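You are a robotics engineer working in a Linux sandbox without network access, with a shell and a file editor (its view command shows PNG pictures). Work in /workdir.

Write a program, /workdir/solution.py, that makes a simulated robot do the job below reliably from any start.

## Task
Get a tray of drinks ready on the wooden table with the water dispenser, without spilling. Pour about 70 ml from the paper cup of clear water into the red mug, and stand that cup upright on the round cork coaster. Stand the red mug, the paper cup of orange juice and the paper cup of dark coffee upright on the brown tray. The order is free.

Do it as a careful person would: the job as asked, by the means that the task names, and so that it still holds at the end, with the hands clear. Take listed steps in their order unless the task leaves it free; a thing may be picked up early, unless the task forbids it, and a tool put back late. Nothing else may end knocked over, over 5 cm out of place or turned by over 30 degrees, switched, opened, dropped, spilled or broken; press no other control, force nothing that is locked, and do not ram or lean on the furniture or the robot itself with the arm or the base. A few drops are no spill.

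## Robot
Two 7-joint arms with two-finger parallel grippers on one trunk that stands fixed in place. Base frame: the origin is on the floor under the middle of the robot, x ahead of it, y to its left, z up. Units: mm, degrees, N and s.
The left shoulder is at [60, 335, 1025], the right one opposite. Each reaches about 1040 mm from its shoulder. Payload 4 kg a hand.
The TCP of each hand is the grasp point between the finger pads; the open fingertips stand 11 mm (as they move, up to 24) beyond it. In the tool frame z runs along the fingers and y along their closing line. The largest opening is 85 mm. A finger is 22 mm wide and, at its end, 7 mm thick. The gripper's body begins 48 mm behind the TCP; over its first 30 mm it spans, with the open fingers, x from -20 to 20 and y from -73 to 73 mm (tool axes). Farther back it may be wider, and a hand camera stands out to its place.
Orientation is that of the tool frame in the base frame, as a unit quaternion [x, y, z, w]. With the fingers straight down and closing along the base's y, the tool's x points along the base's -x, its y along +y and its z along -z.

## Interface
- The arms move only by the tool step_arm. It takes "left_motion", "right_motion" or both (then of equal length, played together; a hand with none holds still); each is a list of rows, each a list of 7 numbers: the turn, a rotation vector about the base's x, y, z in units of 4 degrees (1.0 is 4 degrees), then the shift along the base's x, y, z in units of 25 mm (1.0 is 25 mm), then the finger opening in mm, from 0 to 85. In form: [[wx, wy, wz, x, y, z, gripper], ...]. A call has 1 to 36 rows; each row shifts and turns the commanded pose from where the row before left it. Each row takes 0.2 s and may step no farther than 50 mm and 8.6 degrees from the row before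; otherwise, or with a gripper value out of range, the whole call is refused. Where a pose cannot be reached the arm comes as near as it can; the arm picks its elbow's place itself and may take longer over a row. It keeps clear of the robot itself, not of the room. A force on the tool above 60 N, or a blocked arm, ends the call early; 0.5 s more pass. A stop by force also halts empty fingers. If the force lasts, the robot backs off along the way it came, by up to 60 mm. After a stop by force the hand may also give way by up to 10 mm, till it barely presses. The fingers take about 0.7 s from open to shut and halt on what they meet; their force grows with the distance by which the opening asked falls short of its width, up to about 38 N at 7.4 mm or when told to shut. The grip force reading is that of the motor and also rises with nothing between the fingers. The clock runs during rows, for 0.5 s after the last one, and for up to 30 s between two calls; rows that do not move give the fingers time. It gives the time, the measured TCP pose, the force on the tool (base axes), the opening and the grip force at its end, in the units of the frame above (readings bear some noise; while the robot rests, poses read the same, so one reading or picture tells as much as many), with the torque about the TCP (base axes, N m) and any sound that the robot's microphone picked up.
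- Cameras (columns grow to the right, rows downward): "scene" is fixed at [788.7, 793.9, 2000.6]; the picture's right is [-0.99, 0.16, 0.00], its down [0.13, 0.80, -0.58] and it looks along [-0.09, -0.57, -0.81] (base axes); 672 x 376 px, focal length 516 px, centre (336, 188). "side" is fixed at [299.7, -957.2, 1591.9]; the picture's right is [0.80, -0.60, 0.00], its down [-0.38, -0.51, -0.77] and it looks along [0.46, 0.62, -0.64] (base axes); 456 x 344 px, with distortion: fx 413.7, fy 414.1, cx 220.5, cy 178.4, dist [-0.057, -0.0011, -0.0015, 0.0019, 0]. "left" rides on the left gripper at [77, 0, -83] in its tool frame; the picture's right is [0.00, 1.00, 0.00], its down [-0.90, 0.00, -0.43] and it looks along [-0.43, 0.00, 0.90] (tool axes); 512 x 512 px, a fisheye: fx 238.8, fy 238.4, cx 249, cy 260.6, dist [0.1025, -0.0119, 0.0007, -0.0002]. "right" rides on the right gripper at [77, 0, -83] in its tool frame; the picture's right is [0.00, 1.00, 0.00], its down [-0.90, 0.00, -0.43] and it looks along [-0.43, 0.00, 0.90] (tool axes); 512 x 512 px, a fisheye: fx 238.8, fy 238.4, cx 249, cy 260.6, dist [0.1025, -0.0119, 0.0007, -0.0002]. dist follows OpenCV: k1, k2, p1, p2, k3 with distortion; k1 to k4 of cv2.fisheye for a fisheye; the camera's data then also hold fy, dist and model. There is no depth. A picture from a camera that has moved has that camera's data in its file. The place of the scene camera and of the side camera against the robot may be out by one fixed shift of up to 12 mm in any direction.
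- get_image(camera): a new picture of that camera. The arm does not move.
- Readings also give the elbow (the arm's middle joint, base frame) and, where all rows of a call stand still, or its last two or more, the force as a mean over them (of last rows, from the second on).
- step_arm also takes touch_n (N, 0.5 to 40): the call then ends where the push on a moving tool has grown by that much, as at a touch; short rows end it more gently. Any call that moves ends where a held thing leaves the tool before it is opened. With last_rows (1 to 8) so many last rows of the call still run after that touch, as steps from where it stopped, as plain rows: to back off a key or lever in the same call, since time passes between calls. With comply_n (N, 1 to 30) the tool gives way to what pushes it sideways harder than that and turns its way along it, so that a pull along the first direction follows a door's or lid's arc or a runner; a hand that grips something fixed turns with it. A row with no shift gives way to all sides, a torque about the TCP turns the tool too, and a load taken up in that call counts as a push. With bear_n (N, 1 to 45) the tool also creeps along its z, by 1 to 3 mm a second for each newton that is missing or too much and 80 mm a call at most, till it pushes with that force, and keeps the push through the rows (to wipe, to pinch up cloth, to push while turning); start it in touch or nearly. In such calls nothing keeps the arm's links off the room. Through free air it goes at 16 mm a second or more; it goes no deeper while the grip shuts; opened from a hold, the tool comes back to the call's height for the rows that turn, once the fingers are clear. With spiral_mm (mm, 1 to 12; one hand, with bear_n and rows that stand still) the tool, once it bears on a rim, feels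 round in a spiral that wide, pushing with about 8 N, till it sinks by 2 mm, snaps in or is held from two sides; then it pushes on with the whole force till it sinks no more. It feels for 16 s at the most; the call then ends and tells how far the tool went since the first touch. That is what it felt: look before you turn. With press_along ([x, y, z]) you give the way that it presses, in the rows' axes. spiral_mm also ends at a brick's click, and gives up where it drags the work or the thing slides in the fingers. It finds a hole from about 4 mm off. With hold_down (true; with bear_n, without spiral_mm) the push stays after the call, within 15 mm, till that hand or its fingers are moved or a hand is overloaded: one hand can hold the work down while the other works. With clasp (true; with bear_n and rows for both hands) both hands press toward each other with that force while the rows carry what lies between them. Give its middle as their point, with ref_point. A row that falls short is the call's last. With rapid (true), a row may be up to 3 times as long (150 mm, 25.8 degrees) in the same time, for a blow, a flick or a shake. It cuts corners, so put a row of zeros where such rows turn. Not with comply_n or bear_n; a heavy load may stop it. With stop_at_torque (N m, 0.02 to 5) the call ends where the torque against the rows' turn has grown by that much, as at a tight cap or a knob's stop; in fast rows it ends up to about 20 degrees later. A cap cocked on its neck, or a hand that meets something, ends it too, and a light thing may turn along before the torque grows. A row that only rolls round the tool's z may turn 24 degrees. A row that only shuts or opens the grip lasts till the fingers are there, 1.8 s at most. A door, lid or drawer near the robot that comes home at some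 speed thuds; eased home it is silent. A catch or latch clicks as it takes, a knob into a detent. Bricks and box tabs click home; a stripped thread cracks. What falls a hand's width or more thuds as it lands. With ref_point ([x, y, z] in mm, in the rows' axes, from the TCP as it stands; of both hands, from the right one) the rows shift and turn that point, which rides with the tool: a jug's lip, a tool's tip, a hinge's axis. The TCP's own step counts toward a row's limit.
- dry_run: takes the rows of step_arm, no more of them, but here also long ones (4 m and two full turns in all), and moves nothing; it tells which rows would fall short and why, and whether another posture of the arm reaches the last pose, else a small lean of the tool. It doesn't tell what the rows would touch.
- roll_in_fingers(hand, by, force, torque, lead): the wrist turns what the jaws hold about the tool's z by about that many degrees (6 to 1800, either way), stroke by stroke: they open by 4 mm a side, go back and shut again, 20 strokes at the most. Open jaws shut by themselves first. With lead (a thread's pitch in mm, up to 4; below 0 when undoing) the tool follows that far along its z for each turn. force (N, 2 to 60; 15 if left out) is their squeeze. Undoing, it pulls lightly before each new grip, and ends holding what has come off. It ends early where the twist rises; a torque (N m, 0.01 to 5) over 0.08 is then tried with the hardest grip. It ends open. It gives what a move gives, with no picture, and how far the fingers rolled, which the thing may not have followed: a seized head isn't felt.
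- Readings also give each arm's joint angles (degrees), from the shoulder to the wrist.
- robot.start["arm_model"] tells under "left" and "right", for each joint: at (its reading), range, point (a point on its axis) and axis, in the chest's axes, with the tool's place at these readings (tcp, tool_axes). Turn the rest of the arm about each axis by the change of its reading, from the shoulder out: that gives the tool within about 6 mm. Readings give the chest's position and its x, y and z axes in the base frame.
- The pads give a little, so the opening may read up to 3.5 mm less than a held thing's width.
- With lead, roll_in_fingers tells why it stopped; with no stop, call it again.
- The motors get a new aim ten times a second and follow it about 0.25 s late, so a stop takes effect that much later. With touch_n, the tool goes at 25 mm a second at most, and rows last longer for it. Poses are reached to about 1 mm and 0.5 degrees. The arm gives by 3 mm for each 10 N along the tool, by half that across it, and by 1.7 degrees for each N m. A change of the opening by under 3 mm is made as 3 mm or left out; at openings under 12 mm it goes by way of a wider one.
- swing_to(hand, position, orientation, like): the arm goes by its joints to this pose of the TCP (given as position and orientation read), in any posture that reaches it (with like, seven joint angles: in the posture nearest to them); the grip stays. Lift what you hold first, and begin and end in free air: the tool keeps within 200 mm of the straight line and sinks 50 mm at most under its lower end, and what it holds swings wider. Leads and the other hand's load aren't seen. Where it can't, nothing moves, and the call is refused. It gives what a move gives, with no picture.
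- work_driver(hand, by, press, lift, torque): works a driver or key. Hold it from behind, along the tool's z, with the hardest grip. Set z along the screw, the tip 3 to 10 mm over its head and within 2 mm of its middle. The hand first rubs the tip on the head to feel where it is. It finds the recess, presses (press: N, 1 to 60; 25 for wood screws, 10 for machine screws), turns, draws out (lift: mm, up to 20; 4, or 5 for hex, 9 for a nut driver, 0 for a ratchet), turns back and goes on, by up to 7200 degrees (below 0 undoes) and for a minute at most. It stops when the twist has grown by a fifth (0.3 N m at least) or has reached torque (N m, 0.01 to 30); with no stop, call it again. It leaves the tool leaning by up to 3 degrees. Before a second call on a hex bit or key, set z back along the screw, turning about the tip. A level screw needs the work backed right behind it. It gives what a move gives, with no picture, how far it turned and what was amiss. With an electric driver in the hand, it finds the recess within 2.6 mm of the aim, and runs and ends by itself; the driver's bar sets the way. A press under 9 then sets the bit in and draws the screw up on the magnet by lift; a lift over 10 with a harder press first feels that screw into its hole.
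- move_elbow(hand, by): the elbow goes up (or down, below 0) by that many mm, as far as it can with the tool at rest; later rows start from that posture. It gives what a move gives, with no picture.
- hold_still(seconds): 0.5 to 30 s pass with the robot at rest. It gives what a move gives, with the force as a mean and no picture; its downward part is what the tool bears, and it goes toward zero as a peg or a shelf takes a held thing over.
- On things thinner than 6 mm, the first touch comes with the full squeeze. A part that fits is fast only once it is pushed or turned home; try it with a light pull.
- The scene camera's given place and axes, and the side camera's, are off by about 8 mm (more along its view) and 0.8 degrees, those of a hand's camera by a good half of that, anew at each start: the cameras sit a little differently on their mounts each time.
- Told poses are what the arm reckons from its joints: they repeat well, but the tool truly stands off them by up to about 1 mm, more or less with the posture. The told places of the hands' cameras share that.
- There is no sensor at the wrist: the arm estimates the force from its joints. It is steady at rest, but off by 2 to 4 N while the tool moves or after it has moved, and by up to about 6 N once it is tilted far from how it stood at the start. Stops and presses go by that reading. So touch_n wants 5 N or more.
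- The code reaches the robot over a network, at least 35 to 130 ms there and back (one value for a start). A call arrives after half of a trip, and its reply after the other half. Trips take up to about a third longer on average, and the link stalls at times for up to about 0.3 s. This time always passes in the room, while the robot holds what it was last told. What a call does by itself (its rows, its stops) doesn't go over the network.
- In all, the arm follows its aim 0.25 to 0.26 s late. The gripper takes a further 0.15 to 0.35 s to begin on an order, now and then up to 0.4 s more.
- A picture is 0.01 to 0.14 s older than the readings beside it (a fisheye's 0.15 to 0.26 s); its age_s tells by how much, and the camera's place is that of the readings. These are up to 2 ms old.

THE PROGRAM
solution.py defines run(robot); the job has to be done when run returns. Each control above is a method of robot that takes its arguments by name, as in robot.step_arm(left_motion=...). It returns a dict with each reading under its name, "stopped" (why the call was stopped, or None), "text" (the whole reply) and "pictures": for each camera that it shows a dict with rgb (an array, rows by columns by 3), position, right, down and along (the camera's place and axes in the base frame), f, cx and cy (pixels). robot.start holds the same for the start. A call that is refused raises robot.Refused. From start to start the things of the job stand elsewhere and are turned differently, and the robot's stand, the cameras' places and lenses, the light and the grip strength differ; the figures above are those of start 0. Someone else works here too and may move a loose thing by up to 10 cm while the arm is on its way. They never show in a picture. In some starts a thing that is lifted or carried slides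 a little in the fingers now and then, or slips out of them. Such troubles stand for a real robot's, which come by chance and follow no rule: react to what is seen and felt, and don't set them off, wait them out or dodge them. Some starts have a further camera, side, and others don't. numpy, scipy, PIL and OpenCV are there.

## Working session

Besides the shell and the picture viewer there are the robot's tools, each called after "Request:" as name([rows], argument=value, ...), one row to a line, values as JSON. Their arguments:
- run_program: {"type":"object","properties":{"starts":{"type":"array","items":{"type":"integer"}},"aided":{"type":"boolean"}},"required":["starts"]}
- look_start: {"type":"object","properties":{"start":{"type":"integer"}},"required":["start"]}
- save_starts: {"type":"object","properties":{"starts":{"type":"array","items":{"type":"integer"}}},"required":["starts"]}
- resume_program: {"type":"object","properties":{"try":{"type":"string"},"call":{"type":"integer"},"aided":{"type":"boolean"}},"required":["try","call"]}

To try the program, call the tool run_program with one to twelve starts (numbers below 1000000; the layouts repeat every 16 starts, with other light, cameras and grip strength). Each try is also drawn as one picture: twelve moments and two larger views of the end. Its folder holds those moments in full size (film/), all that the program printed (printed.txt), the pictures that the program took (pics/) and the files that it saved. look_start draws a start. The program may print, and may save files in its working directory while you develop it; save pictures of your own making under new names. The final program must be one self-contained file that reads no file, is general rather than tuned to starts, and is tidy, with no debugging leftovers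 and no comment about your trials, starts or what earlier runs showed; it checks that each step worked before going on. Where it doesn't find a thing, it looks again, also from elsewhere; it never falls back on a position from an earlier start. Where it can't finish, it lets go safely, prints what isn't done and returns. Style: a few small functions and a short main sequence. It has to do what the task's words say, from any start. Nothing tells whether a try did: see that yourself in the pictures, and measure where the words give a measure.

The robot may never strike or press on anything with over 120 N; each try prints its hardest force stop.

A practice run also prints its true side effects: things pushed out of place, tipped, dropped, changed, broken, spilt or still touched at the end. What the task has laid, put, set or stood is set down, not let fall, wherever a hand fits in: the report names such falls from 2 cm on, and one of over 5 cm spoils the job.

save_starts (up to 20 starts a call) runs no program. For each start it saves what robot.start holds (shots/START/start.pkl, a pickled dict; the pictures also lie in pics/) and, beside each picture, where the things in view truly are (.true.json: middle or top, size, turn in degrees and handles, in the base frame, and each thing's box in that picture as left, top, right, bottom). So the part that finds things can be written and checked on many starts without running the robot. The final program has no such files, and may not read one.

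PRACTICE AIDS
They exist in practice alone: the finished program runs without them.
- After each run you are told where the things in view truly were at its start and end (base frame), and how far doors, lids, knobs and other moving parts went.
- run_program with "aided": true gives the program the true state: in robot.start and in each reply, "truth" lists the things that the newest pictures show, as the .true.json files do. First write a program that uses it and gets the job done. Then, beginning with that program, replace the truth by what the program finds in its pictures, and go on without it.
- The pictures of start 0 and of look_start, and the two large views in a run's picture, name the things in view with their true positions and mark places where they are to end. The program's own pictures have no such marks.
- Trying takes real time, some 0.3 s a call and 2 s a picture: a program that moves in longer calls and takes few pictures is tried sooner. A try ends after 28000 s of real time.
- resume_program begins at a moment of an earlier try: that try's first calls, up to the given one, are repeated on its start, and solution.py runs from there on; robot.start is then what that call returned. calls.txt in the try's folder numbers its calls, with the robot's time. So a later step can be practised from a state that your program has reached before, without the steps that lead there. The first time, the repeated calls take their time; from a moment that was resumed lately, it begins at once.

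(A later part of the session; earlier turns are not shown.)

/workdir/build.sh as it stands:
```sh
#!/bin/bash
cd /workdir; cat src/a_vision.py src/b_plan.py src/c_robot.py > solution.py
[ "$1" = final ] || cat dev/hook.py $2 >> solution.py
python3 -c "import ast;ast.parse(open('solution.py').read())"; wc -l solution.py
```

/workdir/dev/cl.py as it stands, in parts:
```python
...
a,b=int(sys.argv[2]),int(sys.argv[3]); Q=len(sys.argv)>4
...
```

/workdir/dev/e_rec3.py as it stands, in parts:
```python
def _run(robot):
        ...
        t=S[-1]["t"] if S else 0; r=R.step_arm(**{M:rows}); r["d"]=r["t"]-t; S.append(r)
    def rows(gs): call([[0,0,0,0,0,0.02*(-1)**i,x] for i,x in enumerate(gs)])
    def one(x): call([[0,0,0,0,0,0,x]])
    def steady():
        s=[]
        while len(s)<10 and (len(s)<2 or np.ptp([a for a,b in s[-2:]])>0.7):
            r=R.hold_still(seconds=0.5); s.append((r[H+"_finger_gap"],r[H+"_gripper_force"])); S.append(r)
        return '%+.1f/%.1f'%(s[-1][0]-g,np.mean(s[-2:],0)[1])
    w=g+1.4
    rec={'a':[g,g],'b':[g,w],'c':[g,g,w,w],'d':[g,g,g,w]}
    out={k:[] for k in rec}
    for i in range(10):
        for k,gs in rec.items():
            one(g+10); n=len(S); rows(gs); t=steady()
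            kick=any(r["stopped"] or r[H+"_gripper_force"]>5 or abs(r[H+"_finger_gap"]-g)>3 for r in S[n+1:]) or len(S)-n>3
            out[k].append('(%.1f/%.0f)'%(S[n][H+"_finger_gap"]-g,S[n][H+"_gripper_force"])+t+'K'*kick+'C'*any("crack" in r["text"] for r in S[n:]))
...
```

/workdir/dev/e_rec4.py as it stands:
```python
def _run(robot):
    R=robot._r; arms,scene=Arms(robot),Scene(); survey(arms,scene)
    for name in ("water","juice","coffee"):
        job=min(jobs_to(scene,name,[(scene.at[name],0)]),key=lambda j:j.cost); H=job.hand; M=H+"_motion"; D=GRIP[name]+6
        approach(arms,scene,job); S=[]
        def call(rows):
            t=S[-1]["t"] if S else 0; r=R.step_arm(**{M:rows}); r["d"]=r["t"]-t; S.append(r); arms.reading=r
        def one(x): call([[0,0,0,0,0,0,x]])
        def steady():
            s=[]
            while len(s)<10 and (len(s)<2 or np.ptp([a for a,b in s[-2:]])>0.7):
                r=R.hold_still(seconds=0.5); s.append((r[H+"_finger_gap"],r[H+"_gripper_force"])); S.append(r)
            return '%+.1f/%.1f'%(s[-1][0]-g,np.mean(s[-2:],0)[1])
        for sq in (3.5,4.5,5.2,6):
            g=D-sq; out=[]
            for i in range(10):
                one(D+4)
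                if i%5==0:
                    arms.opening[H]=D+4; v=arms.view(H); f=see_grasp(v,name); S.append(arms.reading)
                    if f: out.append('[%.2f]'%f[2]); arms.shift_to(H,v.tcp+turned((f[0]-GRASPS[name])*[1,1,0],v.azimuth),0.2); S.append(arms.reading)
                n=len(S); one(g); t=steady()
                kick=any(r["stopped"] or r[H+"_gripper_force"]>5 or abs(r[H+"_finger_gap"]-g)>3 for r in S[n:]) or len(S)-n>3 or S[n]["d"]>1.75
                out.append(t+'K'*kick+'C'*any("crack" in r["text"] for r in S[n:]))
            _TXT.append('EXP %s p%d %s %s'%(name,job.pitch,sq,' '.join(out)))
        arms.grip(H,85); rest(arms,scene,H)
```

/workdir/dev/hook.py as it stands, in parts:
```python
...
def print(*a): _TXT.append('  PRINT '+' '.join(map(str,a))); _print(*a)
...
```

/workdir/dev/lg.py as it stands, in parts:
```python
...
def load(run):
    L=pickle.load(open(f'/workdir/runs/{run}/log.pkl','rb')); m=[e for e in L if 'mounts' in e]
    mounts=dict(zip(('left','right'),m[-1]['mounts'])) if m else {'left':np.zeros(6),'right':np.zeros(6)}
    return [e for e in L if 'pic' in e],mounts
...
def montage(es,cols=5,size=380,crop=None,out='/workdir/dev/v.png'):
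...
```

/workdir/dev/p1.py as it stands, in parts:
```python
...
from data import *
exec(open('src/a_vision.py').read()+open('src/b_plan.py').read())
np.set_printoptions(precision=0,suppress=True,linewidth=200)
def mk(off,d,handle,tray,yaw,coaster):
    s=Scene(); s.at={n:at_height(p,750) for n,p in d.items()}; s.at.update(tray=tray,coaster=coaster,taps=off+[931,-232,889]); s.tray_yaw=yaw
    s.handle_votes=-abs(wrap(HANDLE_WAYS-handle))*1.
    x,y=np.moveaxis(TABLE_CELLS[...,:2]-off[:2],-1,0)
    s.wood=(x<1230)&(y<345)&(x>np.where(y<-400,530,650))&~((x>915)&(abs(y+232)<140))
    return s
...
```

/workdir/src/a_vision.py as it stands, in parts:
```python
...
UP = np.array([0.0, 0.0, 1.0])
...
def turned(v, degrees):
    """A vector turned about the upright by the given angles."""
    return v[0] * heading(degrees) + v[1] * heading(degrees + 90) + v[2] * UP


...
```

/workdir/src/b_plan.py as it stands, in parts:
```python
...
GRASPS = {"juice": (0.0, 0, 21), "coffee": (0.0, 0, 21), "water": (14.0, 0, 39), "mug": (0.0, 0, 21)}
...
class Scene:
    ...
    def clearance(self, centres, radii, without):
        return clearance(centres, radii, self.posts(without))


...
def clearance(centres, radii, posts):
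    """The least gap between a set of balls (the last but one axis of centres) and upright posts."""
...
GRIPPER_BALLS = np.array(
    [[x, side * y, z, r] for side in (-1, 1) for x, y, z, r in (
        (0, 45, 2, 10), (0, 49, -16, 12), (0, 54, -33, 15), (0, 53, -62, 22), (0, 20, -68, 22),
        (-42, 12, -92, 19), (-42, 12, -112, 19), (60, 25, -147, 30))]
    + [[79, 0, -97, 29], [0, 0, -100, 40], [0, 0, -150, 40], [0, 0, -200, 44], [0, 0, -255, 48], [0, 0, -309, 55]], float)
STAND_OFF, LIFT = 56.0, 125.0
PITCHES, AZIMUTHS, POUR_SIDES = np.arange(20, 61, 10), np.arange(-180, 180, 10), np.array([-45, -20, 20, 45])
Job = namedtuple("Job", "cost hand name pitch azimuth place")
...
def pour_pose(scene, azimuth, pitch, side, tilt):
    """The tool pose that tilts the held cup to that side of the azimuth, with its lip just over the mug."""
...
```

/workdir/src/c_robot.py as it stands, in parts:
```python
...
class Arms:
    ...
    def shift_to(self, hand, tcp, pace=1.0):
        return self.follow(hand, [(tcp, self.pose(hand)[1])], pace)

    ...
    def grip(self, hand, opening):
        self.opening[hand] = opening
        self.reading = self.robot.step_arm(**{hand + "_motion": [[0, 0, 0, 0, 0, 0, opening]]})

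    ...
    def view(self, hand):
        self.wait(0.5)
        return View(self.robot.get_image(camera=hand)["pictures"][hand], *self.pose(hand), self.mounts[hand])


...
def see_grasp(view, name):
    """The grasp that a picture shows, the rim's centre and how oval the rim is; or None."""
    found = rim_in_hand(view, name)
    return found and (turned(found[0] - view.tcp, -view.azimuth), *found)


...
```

Request:
run_program(starts=[7,5], aided=true)

```text
start 7: the program ran to its end; ended at 807 s after 618 calls; force stops 0; side effects: none; picture: runs/021_start7/film.png
truly, at the start (base frame, mm): paper cup middle [801.0, 165.0, 790.0], turned -91.0 degrees; mug middle [708.0, -35.0, 797.0], turned -79.0 degrees; coaster top [685.0, 205.0, 756.0], turned -100.0 degrees; tray top [844.0, -504.0, 754.0], turned 0.0 degrees; paper cup middle [681.0, 321.0, 790.0], turned 82.0 degrees; paper cup middle [969.0, 185.0, 790.0], turned 27.0 degrees
truly, at the end (base frame, mm): paper cup middle [813.0, 157.0, 790.0], turned -93.0 degrees; mug middle [708.0, -35.0, 797.0], turned -79.0 degrees; coaster top [685.0, 205.0, 756.0], turned -100.0 degrees; tray top [844.0, -504.0, 754.0], turned 0.0 degrees; paper cup middle [695.0, 318.0, 790.0], turned 82.0 degrees; paper cup middle [978.0, 180.0, 790.0], turned 28.0 degrees
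truly, parts that move: hot tap lever turns from 0 (shut) to 13 (open) degrees: -0 at the start, -0 to -0 on the way, -0 at the end; cold tap lever turns from 0 (shut) to 13 (open) degrees: -0 at the start, -0 to -0 on the way, -0 at the end; upper desk drawer slides from 0 (shut) to 270 (open) mm: 0 at the start, 0 to 0 on the way, 0 at the end

start 5: the program ran to its end; ended at 781 s after 623 calls; force stops 0; side effects: none; picture: runs/021_start5/film.png
truly, at the start (base frame, mm): paper cup middle [865.0, 33.0, 790.0], turned 14.0 degrees; mug middle [705.0, -113.0, 797.0], turned 175.0 degrees; coaster top [692.0, 21.0, 756.0], turned -41.0 degrees; tray top [720.0, -370.0, 754.0], turned -90.0 degrees; paper cup middle [789.0, 231.0, 790.0], turned -149.0 degrees; paper cup middle [938.0, 194.0, 790.0], turned -123.0 degrees
truly, at the end (base frame, mm): paper cup middle [881.0, 22.0, 790.0], turned 18.0 degrees; mug middle [705.0, -113.0, 797.0], turned 175.0 degrees; coaster top [692.0, 21.0, 756.0], turned -41.0 degrees; tray top [720.0, -370.0, 754.0], turned -90.0 degrees; paper cup middle [799.0, 223.0, 790.0], turned -151.0 degrees; paper cup middle [947.0, 189.0, 790.0], turned -121.0 degrees
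truly, parts that move: hot tap lever turns from 0 (shut) to 13 (open) degrees: -0 at the start, -0 to -0 on the way, -0 at the end; cold tap lever turns from 0 (shut) to 13 (open) degrees: -0 at the start, -0 to -0 on the way, -0 at the end; dispenser power switch turns from -12 (shut) to 12 (open) degrees: -12 at the start, -12 to -12 on the way, -12 at the end; dispenser heat switch turns from -12 (shut) to 12 (open) degrees: -12 at the start, -12 to -12 on the way, -12 at the end
```

```bash
cd /workdir; grep -h EXP runs/021_start7/log.txt runs/021_start5/log.txt; python3 dev/cl.py 013_start5 30 60 | sed 's/note [^|]*|//g' | cut -c1-1500
```

```text
EXP water p40 3.5 [0.99] -1.0/1.9 +0.3/0.7 -1.0/1.5 +0.3/1.1 -1.0/1.2 [0.99] +0.3/1.0 -1.0/1.9 -0.6/1.5 -0.2/1.2K -0.6/1.2K
EXP water p40 4.5 [0.99] -1.3/1.7 +0.4/1.4 +0.8/0.9K -0.8/0.7 -1.5/1.2 [0.97] -0.8/1.6 +0.4/1.0 -0.8/1.2 -1.3/0.8 +0.0/0.8
EXP water p40 5.2 [0.96] -0.6/1.4 -0.8/1.7 -0.8/1.0K -0.6/1.5 -0.8/1.1 [0.96] +0.3/1.1 -0.8/1.4 +0.3/1.1 -0.8/1.6 +0.3/1.2
EXP water p40 6 [0.96] +0.2/1.4 +0.0/0.8K +0.2/0.7 -0.9/1.4 -0.9/1.2 [0.94] +0.2/1.0 -0.5/1.5 -0.5/1.2 -0.9/1.2 +0.2/1.1
EXP juice p40 3.5 [1.02] +0.4/1.1 -0.9/2.0 +0.4/1.1 +0.6/0.8K -0.9/2.0 [1.01] +0.4/1.2 +1.1/0.7K +0.4/1.2 -2.4/2.5K +0.6/0.6K
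EXP juice p40 4.5 [1.02] +0.5/1.5 -0.3/1.5K +0.5/1.1K +0.1/0.9K -1.4/1.9 [1.01] +0.9/0.9K +0.1/1.4 +0.9/0.8K +0.5/1.2 +0.5/0.7K
EXP juice p40 5.2 [1.01] +0.4/1.2K +0.4/1.3K +0.4/1.1K -1.2/2.2 +0.8/0.9K [1.00] +0.0/1.4 +0.4/1.1K +0.8/0.6K +0.4/1.7 -1.2/1.6K
EXP juice p40 6 [1.00] +0.3/1.5K +0.8/1.0K +0.3/1.1 -1.6/2.2 +0.3/1.1K [1.00] +0.8/1.1K +0.3/1.1K +0.3/0.8K +0.1/0.3K -0.4/1.8
EXP coffee p30 3.5 [1.00] +0.4/1.4 -0.5/1.5K +0.4/0.9K -0.5/1.6 +0.6/0.5K [0.99] -0.9/1.8 -0.5/1.1 -0.9/1.2 -0.9/1.6 -0.5/1.2
EXP coffee p30 4.5 [0.99] -1.4/2.1 +0.1/1.6K -0.7/1.8 +0.5/0.6K +0.5/0.6K [0.98] +0.5/0.6K -0.3/1.3 -0.3/1.4 -0.3/1.4 -0.3/1.2
EXP coffee p30 5.2 [0.99] +0.8/1.1K -1.2/1.6 +0.0/1.5 +0.4/1.1K -0.5/1.5 [0.98] +0.0/1.0 +0.4/0.7K -1.2/1.8 +0.0/1.3 +0.4/0.8
EXP coffee p30 6 [0.98] -0.8/1.4 -0.8/1.7 -2.0/2.2 +0.3/1.5 +0.3/0.9K [0.97] +0.8/0.6K -0.8/1.8 -0.8/1.2 +0.8/0.6K -0.4/0.8
EXP water p40 3.5 [0.99] +0.5/0.9K +0.5/0.5K -0.2/0.8 -0.2/0.8 +0.3/0.3 [0.99] +0.5/0.7 +0.5/0.9K -0.2/0.9 +0.3/0.8 -0.2/1.1
EXP water p40 4.5 [0.99] +0.4/1.6 +0.8/0.7K +0.4/1.4 +0.4/0.6K -0.3/1.5 [0.99] -0.8/1.6 +0.4/0.9 -0.3/1.3 -0.8/1.8 +0.8/1.1
EXP water p40 5.2 [0.99] +0.6/1.2K -0.1/1.4 +0.4/1.2 +0.6/0.9K -0.1/1.2 [0.98] +0.4/1.0 -0.1/1.6 +0.4/1.1 +0.6/0.8 +0.6/0.5K
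EXP water p40 6 [0.98] +0.7/0.7K +0.2/1.1 +0.7/0.8K +0.2/0.8 +0.2/1.1K [0.98] +0.2/1.1K +0.2/0.7K +0.7/0.6K +0.2/0.7 +0.0/0.9
EXP juice p40 3.5 [1.01] +0.7/2.0 -0.9/2.0 -0.2/1.4 +0.3/1.1 +0.3/1.4K [1.01] +0.7/0.7K +0.7/0.8K +0.3/0.6K +0.3/0.7K +0.3/0.9K
EXP juice p40 4.5 [1.01] -1.0/1.7 +0.8/1.2 +0.8/0.8K +0.1/1.5 +0.6/0.9 [1.01] +0.6/1.1K +0.1/1.1K +0.6/1.1 -1.0/1.9 +0.6/1.6K
EXP juice p40 5.2 [1.01] -1.2/2.4 +0.4/1.6 -1.7/2.3 +0.8/1.0K +0.4/1.4 [1.01] -1.9/2.3 -0.1/1.4 +0.4/1.5 +0.8/1.1K +0.4/1.1
EXP juice p40 6 [1.01] -1.6/2.5 -1.1/2.7 +0.7/0.5K -1.6/2.7 +0.0/1.6K [1.01] +0.7/1.6 +0.0/2.9K +0.7/1.7 +0.7/0.8K +0.7/1.4
EXP coffee p40 3.5 [1.01] +0.3/1.6 +1.2/1.1K -0.2/1.3 -0.2/1.6 +0.3/1.6 [1.01] +0.7/0.8K -1.3/2.1 +0.7/0.9K +0.3/1.2 +0.7/0.5K
EXP coffee p40 4.5 [1.01] -1.5/2.5 +0.8/1.1K +0.6/1.9K +0.8/1.2K +0.8/0.8K [1.02] +0.8/2.0 +0.8/0.6K +0.6/1.3 +0.6/0.9K +0.6/0.7
EXP coffee p40 5.2 [1.01] -1.7/3.0 +0.8/1.6K +0.8/1.9 +0.8/1.0K +0.8/1.6 [1.02] +0.8/1.1K +0.8/1.4 +0.8/1.4K -0.1/1.4 +0.4/1.4
EXP coffee p40 6 [1.01] +0.5/1.9 -1.1/2.7 +0.7/1.8 +1.2/1.1K +0.0/1.6 [1.01] +0.7/1.5 +0.7/0.9K +0.7/1.7 +0.7/1.0K +0.5/1.8
 32 73.3 step_arm left [852.1, 36.2, 790.8] F[0.2, 0.8, -0.4] gap 85.1/0.1 q[21, 64, 2, 69, 8, -3, -10] ['_go:922', '_run:932'] | inhand water (array([12.2, -4.5, 39.5]), [0.99, 1.0]) | 35 75.9 step_arm left [852.0, 36.3, 792.1] F[-1.5, 1.4, 1.5] gap 52.0/18.2 q[21, 64, 2, 69, 8, -3, -10] ['grip:653', '_run:934'] | inhand water (array([12.9, -5.8, 39.8]), [0.91, 1.0]) | 39 80.4 step_arm left [852.1, 36.4, 795.6] F[-0.4, 0.2, -2.3] gap 55.2/1.2 q[21, 64, 2, 69, 8, -3, -9] STOP 1 (left hand) LEFT ['_go:922', '_run:935'] | STOP 1 (left hand) LEFT | EXP stop | 42 83.7 step_arm left [851.0, 36.2, 915.9] F[-0.8, 1.6, -2.5] gap 55.2/4.2 q[20, 53, -1, 68, 9, 9, -8]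 ['_go:922', '_run:935'] | inhand water None | 46 87.8 step_arm left [691.1, 170.3, 989.9] F[0.0, 0.5, -2.8] gap 55.2/3.9 q[-21, 34, -39, 103, 17, 3, 9] ['look_for:736', '_run:937'] |  49 92.3 step_arm left [738.5, -58.1, 916.3] F[0.2, 2.4, -1.4] gap 55.2/4.3 q[-8, 70, -64, 63, 28, 34, 42] ['_go:922', '_run:939'] | inhand water None | EXP tilt 44 side -45 | 52 95.7 step_arm left [744.1, -47.8, 884.6] F[0.7, 0.2, -1.2] gap 55.2/3.9 q[8, 59, -42, 64, 44, 36, 28] ['_go:922', '_run:943'] | 53 98.7 step_arm left [744.2, -46.4, 885.1] F[-0.1, 0.0, -1.7] gap 55.2/4.5 q[18, 56, -30, 63, 51, 40, 21] ['_go:922', '_run:943'] | 59 107.1 step_arm left [737.9, -58.4, 915.5] F[1.3, 1.5, -1.4] gap 55.2/4.2 q[-8, 70, -64, 62, 28, 35, 42] ['_go:922', '_run:945']
```

```bash
cd /workdir && python3 - <<'E'
s=open('dev/e_rec4.py').read()
a=s.index("        for sq in"); b=s.index("        arms.grip(H,85)")
s=s[:a]+'''        g=D-5
        def rows(gs): call([[0,0,0,0,0,0.02*(-1)**i,x] for i,x in enumerate(gs)])
        rec={'base':[g,g],'b.6':[g,g+.6],'c.6':[g,g,g+.6,g+.6],'b1':[g,g+1],'c1':[g,g,g+1,g+1]}; out={k:[] for k in rec}
        for i in range(9):
            for j,(k,gs) in enumerate(rec.items()):
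                one(D+4)
                if j==0:
                    arms.opening[H]=D+4; v=arms.view(H); f=see_grasp(v,name); S.append(arms.reading)
                    if f: arms.shift_to(H,v.tcp+turned((f[0]-GRASPS[name])*[1,1,0],v.azimuth),0.2); S.append(arms.reading)
                n=len(S); rows(gs); t=steady()
                kick=any(r["stopped"] or r[H+"_gripper_force"]>5 or abs(r[H+"_finger_gap"]-g)>3 for r in S[n:]) or len(S)-n>3
                out[k].append(t+'K'*kick+'C'*any("crack" in r["text"] for r in S[n:]))
        for k in out: _TXT.append('EXP %s %s %s'%(name,k,' '.join(out[k])))
'''+s[b:]
s=s.replace('("water","juice","coffee")','("juice","coffee")')
open('dev/e_rec5.py','w').write(s)
E
./build.sh dev dev/e_rec5.py
```

```text
1273 solution.py
```

Request:
run_program(starts=[7,5], aided=true)

```text
start 7: the program ran to its end; ended at 656 s after 471 calls; force stops 0; side effects: none; picture: runs/022_start7/film.png
truly, at the start (base frame, mm): paper cup middle [801.0, 165.0, 790.0], turned -91.0 degrees; mug middle [708.0, -35.0, 797.0], turned -79.0 degrees; coaster top [685.0, 205.0, 756.0], turned -100.0 degrees; tray top [844.0, -504.0, 754.0], turned 0.0 degrees; paper cup middle [681.0, 321.0, 790.0], turned 82.0 degrees; paper cup middle [969.0, 185.0, 790.0], turned 27.0 degrees
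truly, at the end (base frame, mm): paper cup middle [801.0, 165.0, 790.0], turned -91.0 degrees; mug middle [708.0, -35.0, 797.0], turned -79.0 degrees; coaster top [685.0, 205.0, 756.0], turned -100.0 degrees; tray top [844.0, -504.0, 754.0], turned 0.0 degrees; paper cup middle [694.0, 319.0, 790.0], turned 81.0 degrees; paper cup middle [980.0, 182.0, 790.0], turned 29.0 degrees
truly, parts that move: hot tap lever turns from 0 (shut) to 13 (open) degrees: -0 at the start, -0 to -0 on the way, -0 at the end; cold tap lever turns from 0 (shut) to 13 (open) degrees: -0 at the start, -0 to -0 on the way, -0 at the end; upper desk drawer slides from 0 (shut) to 270 (open) mm: 0 at the start, 0 to 0 on the way, 0 at the end

start 5: the program ran to its end; ended at 661 s after 487 calls; force stops 0; side effects: none; picture: runs/022_start5/film.png
truly, at the start (base frame, mm): paper cup middle [865.0, 33.0, 790.0], turned 14.0 degrees; mug middle [705.0, -113.0, 797.0], turned 175.0 degrees; coaster top [692.0, 21.0, 756.0], turned -41.0 degrees; tray top [720.0, -370.0, 754.0], turned -90.0 degrees; paper cup middle [789.0, 231.0, 790.0], turned -149.0 degrees; paper cup middle [938.0, 194.0, 790.0], turned -123.0 degrees
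truly, at the end (base frame, mm): paper cup middle [865.0, 33.0, 790.0], turned 14.0 degrees; mug middle [705.0, -113.0, 797.0], turned 175.0 degrees; coaster top [692.0, 21.0, 756.0], turned -41.0 degrees; tray top [720.0, -370.0, 754.0], turned -90.0 degrees; paper cup middle [804.0, 225.0, 790.0], turned -151.0 degrees; paper cup middle [953.0, 194.0, 790.0], turned -122.0 degrees
truly, parts that move: hot tap lever turns from 0 (shut) to 13 (open) degrees: -0 at the start, -0 to -0 on the way, -0 at the end
```

```bash
cd /workdir; grep -h EXP runs/022_start7/log.txt runs/022_start5/log.txt
```

```text
EXP juice base -0.9/2.6K -0.7/1.5K +0.2/1.7 -1.4/2.1 +1.0/1.1K +0.2/1.1 -1.4/2.0 +0.2/1.2K +0.2/1.5K
EXP juice b.6 +1.4/0.6 +1.0/0.6 -1.8/2.7 +1.9/1.2 +0.2/1.1 -0.7/1.6 +1.0/3.4K +0.6/1.2 +1.9/0.3
EXP juice c.6 +1.0/0.7K +0.2/1.1 -0.7/1.9 +1.9/0.9 +1.9/0.6 +0.6/0.7 +0.2/1.5 +1.0/0.9 +1.0/1.1
EXP juice b1 +0.2/1.6 +1.4/0.4 +1.0/1.4 +1.0/0.8 +1.9/0.7 +1.0/1.4 -1.8/2.4 +0.6/1.6 +0.2/1.3
EXP juice c1 +1.9/0.6 +1.9/0.6 +0.2/1.5 +0.6/1.2 +1.9/0.9 +0.6/1.1 +1.0/0.7 +1.9/0.9 +1.4/1.6K
EXP coffee base +1.0/0.6K +0.6/0.5K +0.2/2.0 -0.7/1.2 -0.7/1.1 +0.6/0.7K +0.2/1.3 -0.7/1.4 +0.2/1.3
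EXP coffee b.6 +0.2/1.1 +1.0/1.0K +1.0/0.6 -0.7/1.8 +1.9/5.5K -0.7/1.2 +0.6/0.8 +0.6/0.5 +0.2/0.8
EXP coffee c.6 +1.0/0.8K +0.2/0.9 +0.2/1.1 +0.6/1.1K +1.4/0.4 +1.4/0.9 -0.7/1.1 +0.2/1.6 +1.9/0.7
EXP coffee b1 +1.4/0.5 +0.6/0.9 +1.4/1.1 +1.0/1.1 +1.9/1.1 +0.6/1.1 -0.7/1.5K +0.2/0.9 +1.0/1.1
EXP coffee c1 +1.4/0.4 +1.0/1.1 +1.4/0.6 +0.2/1.2 +0.2/1.0 +1.0/1.0 +1.4/0.7 +1.9/0.6 +0.2/1.5
EXP juice base -1.4/3.0 -0.3/2.1 -1.4/2.7 +1.1/1.4K +0.6/1.5 -1.0/2.6 +1.1/1.2K +0.6/1.5 -1.4/2.6
EXP juice b.6 +1.1/1.2K -1.9/2.5 +1.3/1.5K +0.6/1.5 +1.3/1.0K +0.6/1.8 +0.6/1.7 +1.1/1.2K +1.3/1.1K
EXP juice c.6 +0.6/1.6 +1.1/1.4 +1.8/6.5K +1.1/1.1K +1.1/1.2 +1.1/0.6 +1.3/1.9K +0.6/1.4 +1.1/1.4
EXP juice b1 -1.0/2.8 +0.6/1.9 +0.6/1.8 +0.6/1.6 +0.6/1.5 +0.6/1.6 +1.3/0.8 +0.6/1.4K +0.6/1.4
EXP juice c1 +0.6/2.2 +1.8/1.6K +1.3/1.0K +1.8/1.2 +0.6/1.9K +1.8/0.7 +1.1/1.0K +1.3/1.1K +0.6/1.6
EXP coffee base +0.2/1.8K +1.1/1.2K -1.4/3.3 -1.0/2.4K -0.3/1.9 +0.6/1.9 -1.0/2.5 -1.0/2.6 -1.4/3.0
EXP coffee b.6 +0.6/1.7 +1.1/1.6 +0.6/1.3 +0.6/1.6 +1.3/2.0K +1.3/0.9K +0.6/1.4 +1.1/1.9 -1.9/2.8
EXP coffee c.6 +1.1/1.0 +0.6/1.4 +1.3/1.1K +1.3/1.7 +0.2/2.4 +1.3/1.6 +0.2/1.6K +0.6/1.9 +1.3/1.2K
EXP coffee b1 +0.6/1.4 +1.8/1.5K +1.1/1.4 +1.1/2.1 +1.1/1.6 -1.4/2.2 +1.8/0.9K -1.0/3.2 -1.4/2.6
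EXP coffee c1 +1.8/1.6K +1.3/1.4K +0.6/1.6 +1.1/2.0 +1.1/2.2 +1.8/0.7K +1.3/0.8 +0.6/1.8 +1.3/1.7K
```

```bash
cd /workdir
for S in "-90, 90" "-70, 70" "-90, -70, 70, 90"; do sed "s/np.array(\[-45, -20, 20, 45\])/np.array([$S])/" src/b_plan.py > /tmp/b.py; sed "s#src/b_plan.py#/tmp/b.py#" dev/p1.py > /tmp/p1.py; echo "== $S"; python3 /tmp/p1.py | awk '{ok=$2; n=gsub(/\|/,"|"); m=""; for(i=1;i<=NF;i++) if($i ~ /^pour/) m=$(i-3) $(i-2) $i $(i+1); printf "%s:%s n%d %s; ", $1, (ok=="True"?"":"FAIL"), n+1, m}'; echo; done; python3 dev/cl.py 018_start6 252 296 q | sed 's/note [^|]*|//g' | cut -c1-2500
```

```text
== -90, 90
0:FAIL n12 ; 1:FAIL n12 ; 2:FAIL n12 ; 3:FAIL n12 ; 4:FAIL n12 ; 5:FAIL n12 ; 6:FAIL n12 ; 7:FAIL n12 ; 8:FAIL n12 ; 9:FAIL n12 ; 10:FAIL n12 ; 11:FAIL n12 ; 12:FAIL n12 ; 13:FAIL n12 ; 14:FAIL n12 ; 15:FAIL n12 ; 
== -70, 70
0:FAIL n12 ; 1:FAIL n12 ; 2:FAIL n12 ; 3:FAIL n12 ; 4:FAIL n12 ; 5:FAIL n12 ; 6:FAIL n12 ; 7:FAIL n12 ; 8:FAIL n12 ; 9:FAIL n12 ; 10:FAIL n12 ; 11:FAIL n12 ; 12:FAIL n12 ; 13:FAIL n12 ; 14:FAIL n12 ; 15:FAIL n12 ; 
== -90, -70, 70, 90
Still running in the background as job /tmp/bash_jobs.1000/ba041473866a (pid 5206).
```

```bash
kill -- -$(cat /tmp/bash_jobs.1000/ba041473866a/pid); cd /workdir && cat > dev/dbg.py <<'E'
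import sys; sys.argv=['x']
exec(open('dev/p1.py').read().split("if __name__")[0])
L=pickle.load(open('dev/layouts.pkl','rb'))
s=mk(*L[0]); post=np.array([[*(s.at['mug']+95*UP),0,0,39]])
B=GRIPPER_BALLS.copy(); 
for i,d in zip(range(4),(15,15,12,4)):
    for k in (0,8): B[i+k,1]-=np.sign(B[i+k,1])*d
for pitch in (20,30,40,50):
  for side in (45,65,90):
    o=[]
    for tilt in (30,45,60,70,80):
        tcp,ax=pour_pose(s,np.array(0),pitch,np.array(side),tilt)
        o.append('%d/%d'%tuple(clearance(tcp+b[:,:3]@ax.T,b[:,3],post) for b in (GRIPPER_BALLS,B)))
    print(pitch,side,o)
E
python3 dev/dbg.py;  python3 dev/cl.py 018_start6 252 296 q | sed 's/note [^|]*|//g' | cut -c1-2500
```

```text
20 45 ['19/24', '19/24', '22/27', '24/28', '25/29']
20 65 ['6/15', '3/13', '7/16', '10/18', '12/20']
20 90 ['1/8', '-9/3', '-5/3', '-2/4', '0/5']
30 45 ['19/24', '19/24', '22/27', '24/29', '25/30']
30 65 ['6/15', '3/13', '8/16', '10/18', '12/20']
30 90 ['0/8', '-9/3', '-8/0', '-4/0', '-1/1']
40 45 ['20/24', '20/25', '23/27', '24/29', '25/30']
40 65 ['6/15', '4/14', '8/17', '10/19', '13/20']
40 90 ['0/8', '-9/3', '-10/-1', '-8/-2', '-6/-3']
50 45 ['20/24', '20/25', '23/27', '25/29', '26/30']
50 65 ['6/15', '4/14', '8/17', '10/18', '10/16']
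50 90 ['0/8', '-9/3', '-11/-1', '-14/-4', '-12/-6']
JOB left mug p30 az-30 [ 700. -150. 750.] c399 | 253 t382.1 approach[759,608,1014] g85.1/0.0 q[-36,36,-17,89,12,1,0] | 254 t386.9 approach[920,55,949] g85.1/0.0 q[1,63,-31,56,19,8,12] |  257 t390.2 approach[932,50,879] g85.1/0.0 q[1,70,-31,54,20,3,13] |  260 t393.4 approach[932,51,823] g85.1/0.0 q[1,75,-31,53,21,-1,14] | 261 t395.4 approach[980,23,823] g85.1/0.0 q[7,85,-39,28,23,14,20] | inhand mug [ 6.3 2.4 21.9] 1.01 | 264 t398.2 grip[981,24,825] g79.0/36.8 q[7,85,-39,29,23,14,20] | h 79.0/37.5,79.0/37.1,79.0/36.4,79.0/36.4,79.0/36.9 | inhand mug [ 7.2 -0.8 21. ] 1.00 | 271 t405.5 shift_to[979,22,827] g79.0/36.8 q[7,84,-38,29,22,14,20] | h 79.0/36.6 | inhand mug [ 7.3 -0.8 20.7] 1.00 | 274 t409.7 shift_to[965,26,836] g79.0/37.0 q[8,82,-36,26,20,26,18] | STOP 8 (left hand): the arm was blocked; the commanded pose is now the measured one | h 79.0/37.0,79.0/36.3,79.0/37.1,79.0/36.8,79.0/36.6 | inhand mug [ 9.4 -0.9 15.7] 1.05 | 281 t418.1 shift_to[968,26,868] g79.0/36.9 q[14,87,-37,1,17,47,21] | left hand out of reach, approached as far as the arm can: row 7 (row 7: joint 4 at its end (1 is at the shoulder); short by 7.0 mm and 0.0 degrees) /  | h 79.0/36.8,79.0/36.7,79.0/36.8,79.0/36.8,79.0/37.0 | inhand mug [ 9.7 -1.4 11.4] 1.10 | 288 t425.5 shift_to[960,28,832] g79.0/37.3 q[14,89,-36,1,18,47,20] | left hand out of reach, approached as far as the arm can: row 2 (row 2: joint 4 at its end (1 is at the shoulder); short by 8.0 mm and 0.0 degrees) /  | h 79.0/36.6,79.0/36.8,79.0/36.9,79.0/36.7,79.0/37.6 | inhand mug [ 9.4 -1.5 11.2] 1.09 | PRINT Trying again: the mug could not be lifted | 296 t435.1 travel[972,29,959] g78.3/36.7 q[6,73,-38,31,23,23,14]
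```

```bash
cd /workdir && grep -E "^(271|274|281|288) " runs/018_start6/log.txt | cut -c1-140; python3 - <<'E'
import sys; sys.path[:0]=['dev']
from lg import *
E,m=load('018_start6')
print([e['n'] for e in E if 176<e['n']<296])
es=[e for e in E if e['n'] in (180,183,187,263,273,280,287,294)]
montage(es,cols=4,size=400)
for e in es:
    v=view(e,m); t=[t for t in e['truth'] if t.get('size',[0])[-1]==95 and t['centre'][1]<150]; print(e['n'],v.tcp,t and (t[0]['centre'],t[0]['tilt'],t[0]['yaw']))
E
```

```text
271 405.5 step_arm left [978.9, 22.2, 827.1] F[-0.1, 1.4, -3.7] gap 79.0/36.8 q[7, 84, -38, 29, 22, 14, 20] e1071  ['shift_to:759', 'lift:98
274 409.7 step_arm left [965.0, 26.3, 835.7] F[-0.7, 0.2, -2.8] gap 79.0/37.0 q[8, 82, -36, 26, 20, 26, 18] e1086 stopped in row 8 (left han
281 418.1 step_arm left [968.1, 26.4, 867.7] F[-0.6, 0.8, -3.4] gap 79.0/36.9 q[14, 87, -37, 1, 17, 47, 21] e1053 stopped in row 8 (left han
288 425.5 step_arm left [960.3, 28.4, 831.9] F[-1.2, 0.9, -1.7] gap 79.0/37.3 q[14, 89, -36, 1, 18, 47, 20] e1037 stopped in row 3 (left han
[180, 183, 187, 193, 201, 204, 207, 225, 228, 231, 235, 238, 241, 245, 248, 256, 259, 263, 270, 273, 280, 287, 294]
180 [917.6  44.2 949.5] ([973.0, 45.0, 797.0], 0, 75.0)
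183 [916.1  46.2 880. ] ([973.0, 45.0, 797.0], 0, 75.0)
187 [969.7  27.3 823.8] ([990.0, 38.0, 797.0], 0, 51.0)
263 [980.3  23.  823.5] ([1001.0, 32.0, 797.0], 0, 33.0)
273 [979.2  22.6 827.4] ([999.0, 28.0, 800.0], 0, 31.0)
280 [964.7  25.4 835.3] ([981.0, 31.0, 805.0], 7, 31.0)
287 [961.7  27.3 831.6] ([975.0, 34.0, 801.0], 14, 32.0)
294 [959.8  27.9 832.1] ([973.0, 35.0, 801.0], 14, 32.0)
```

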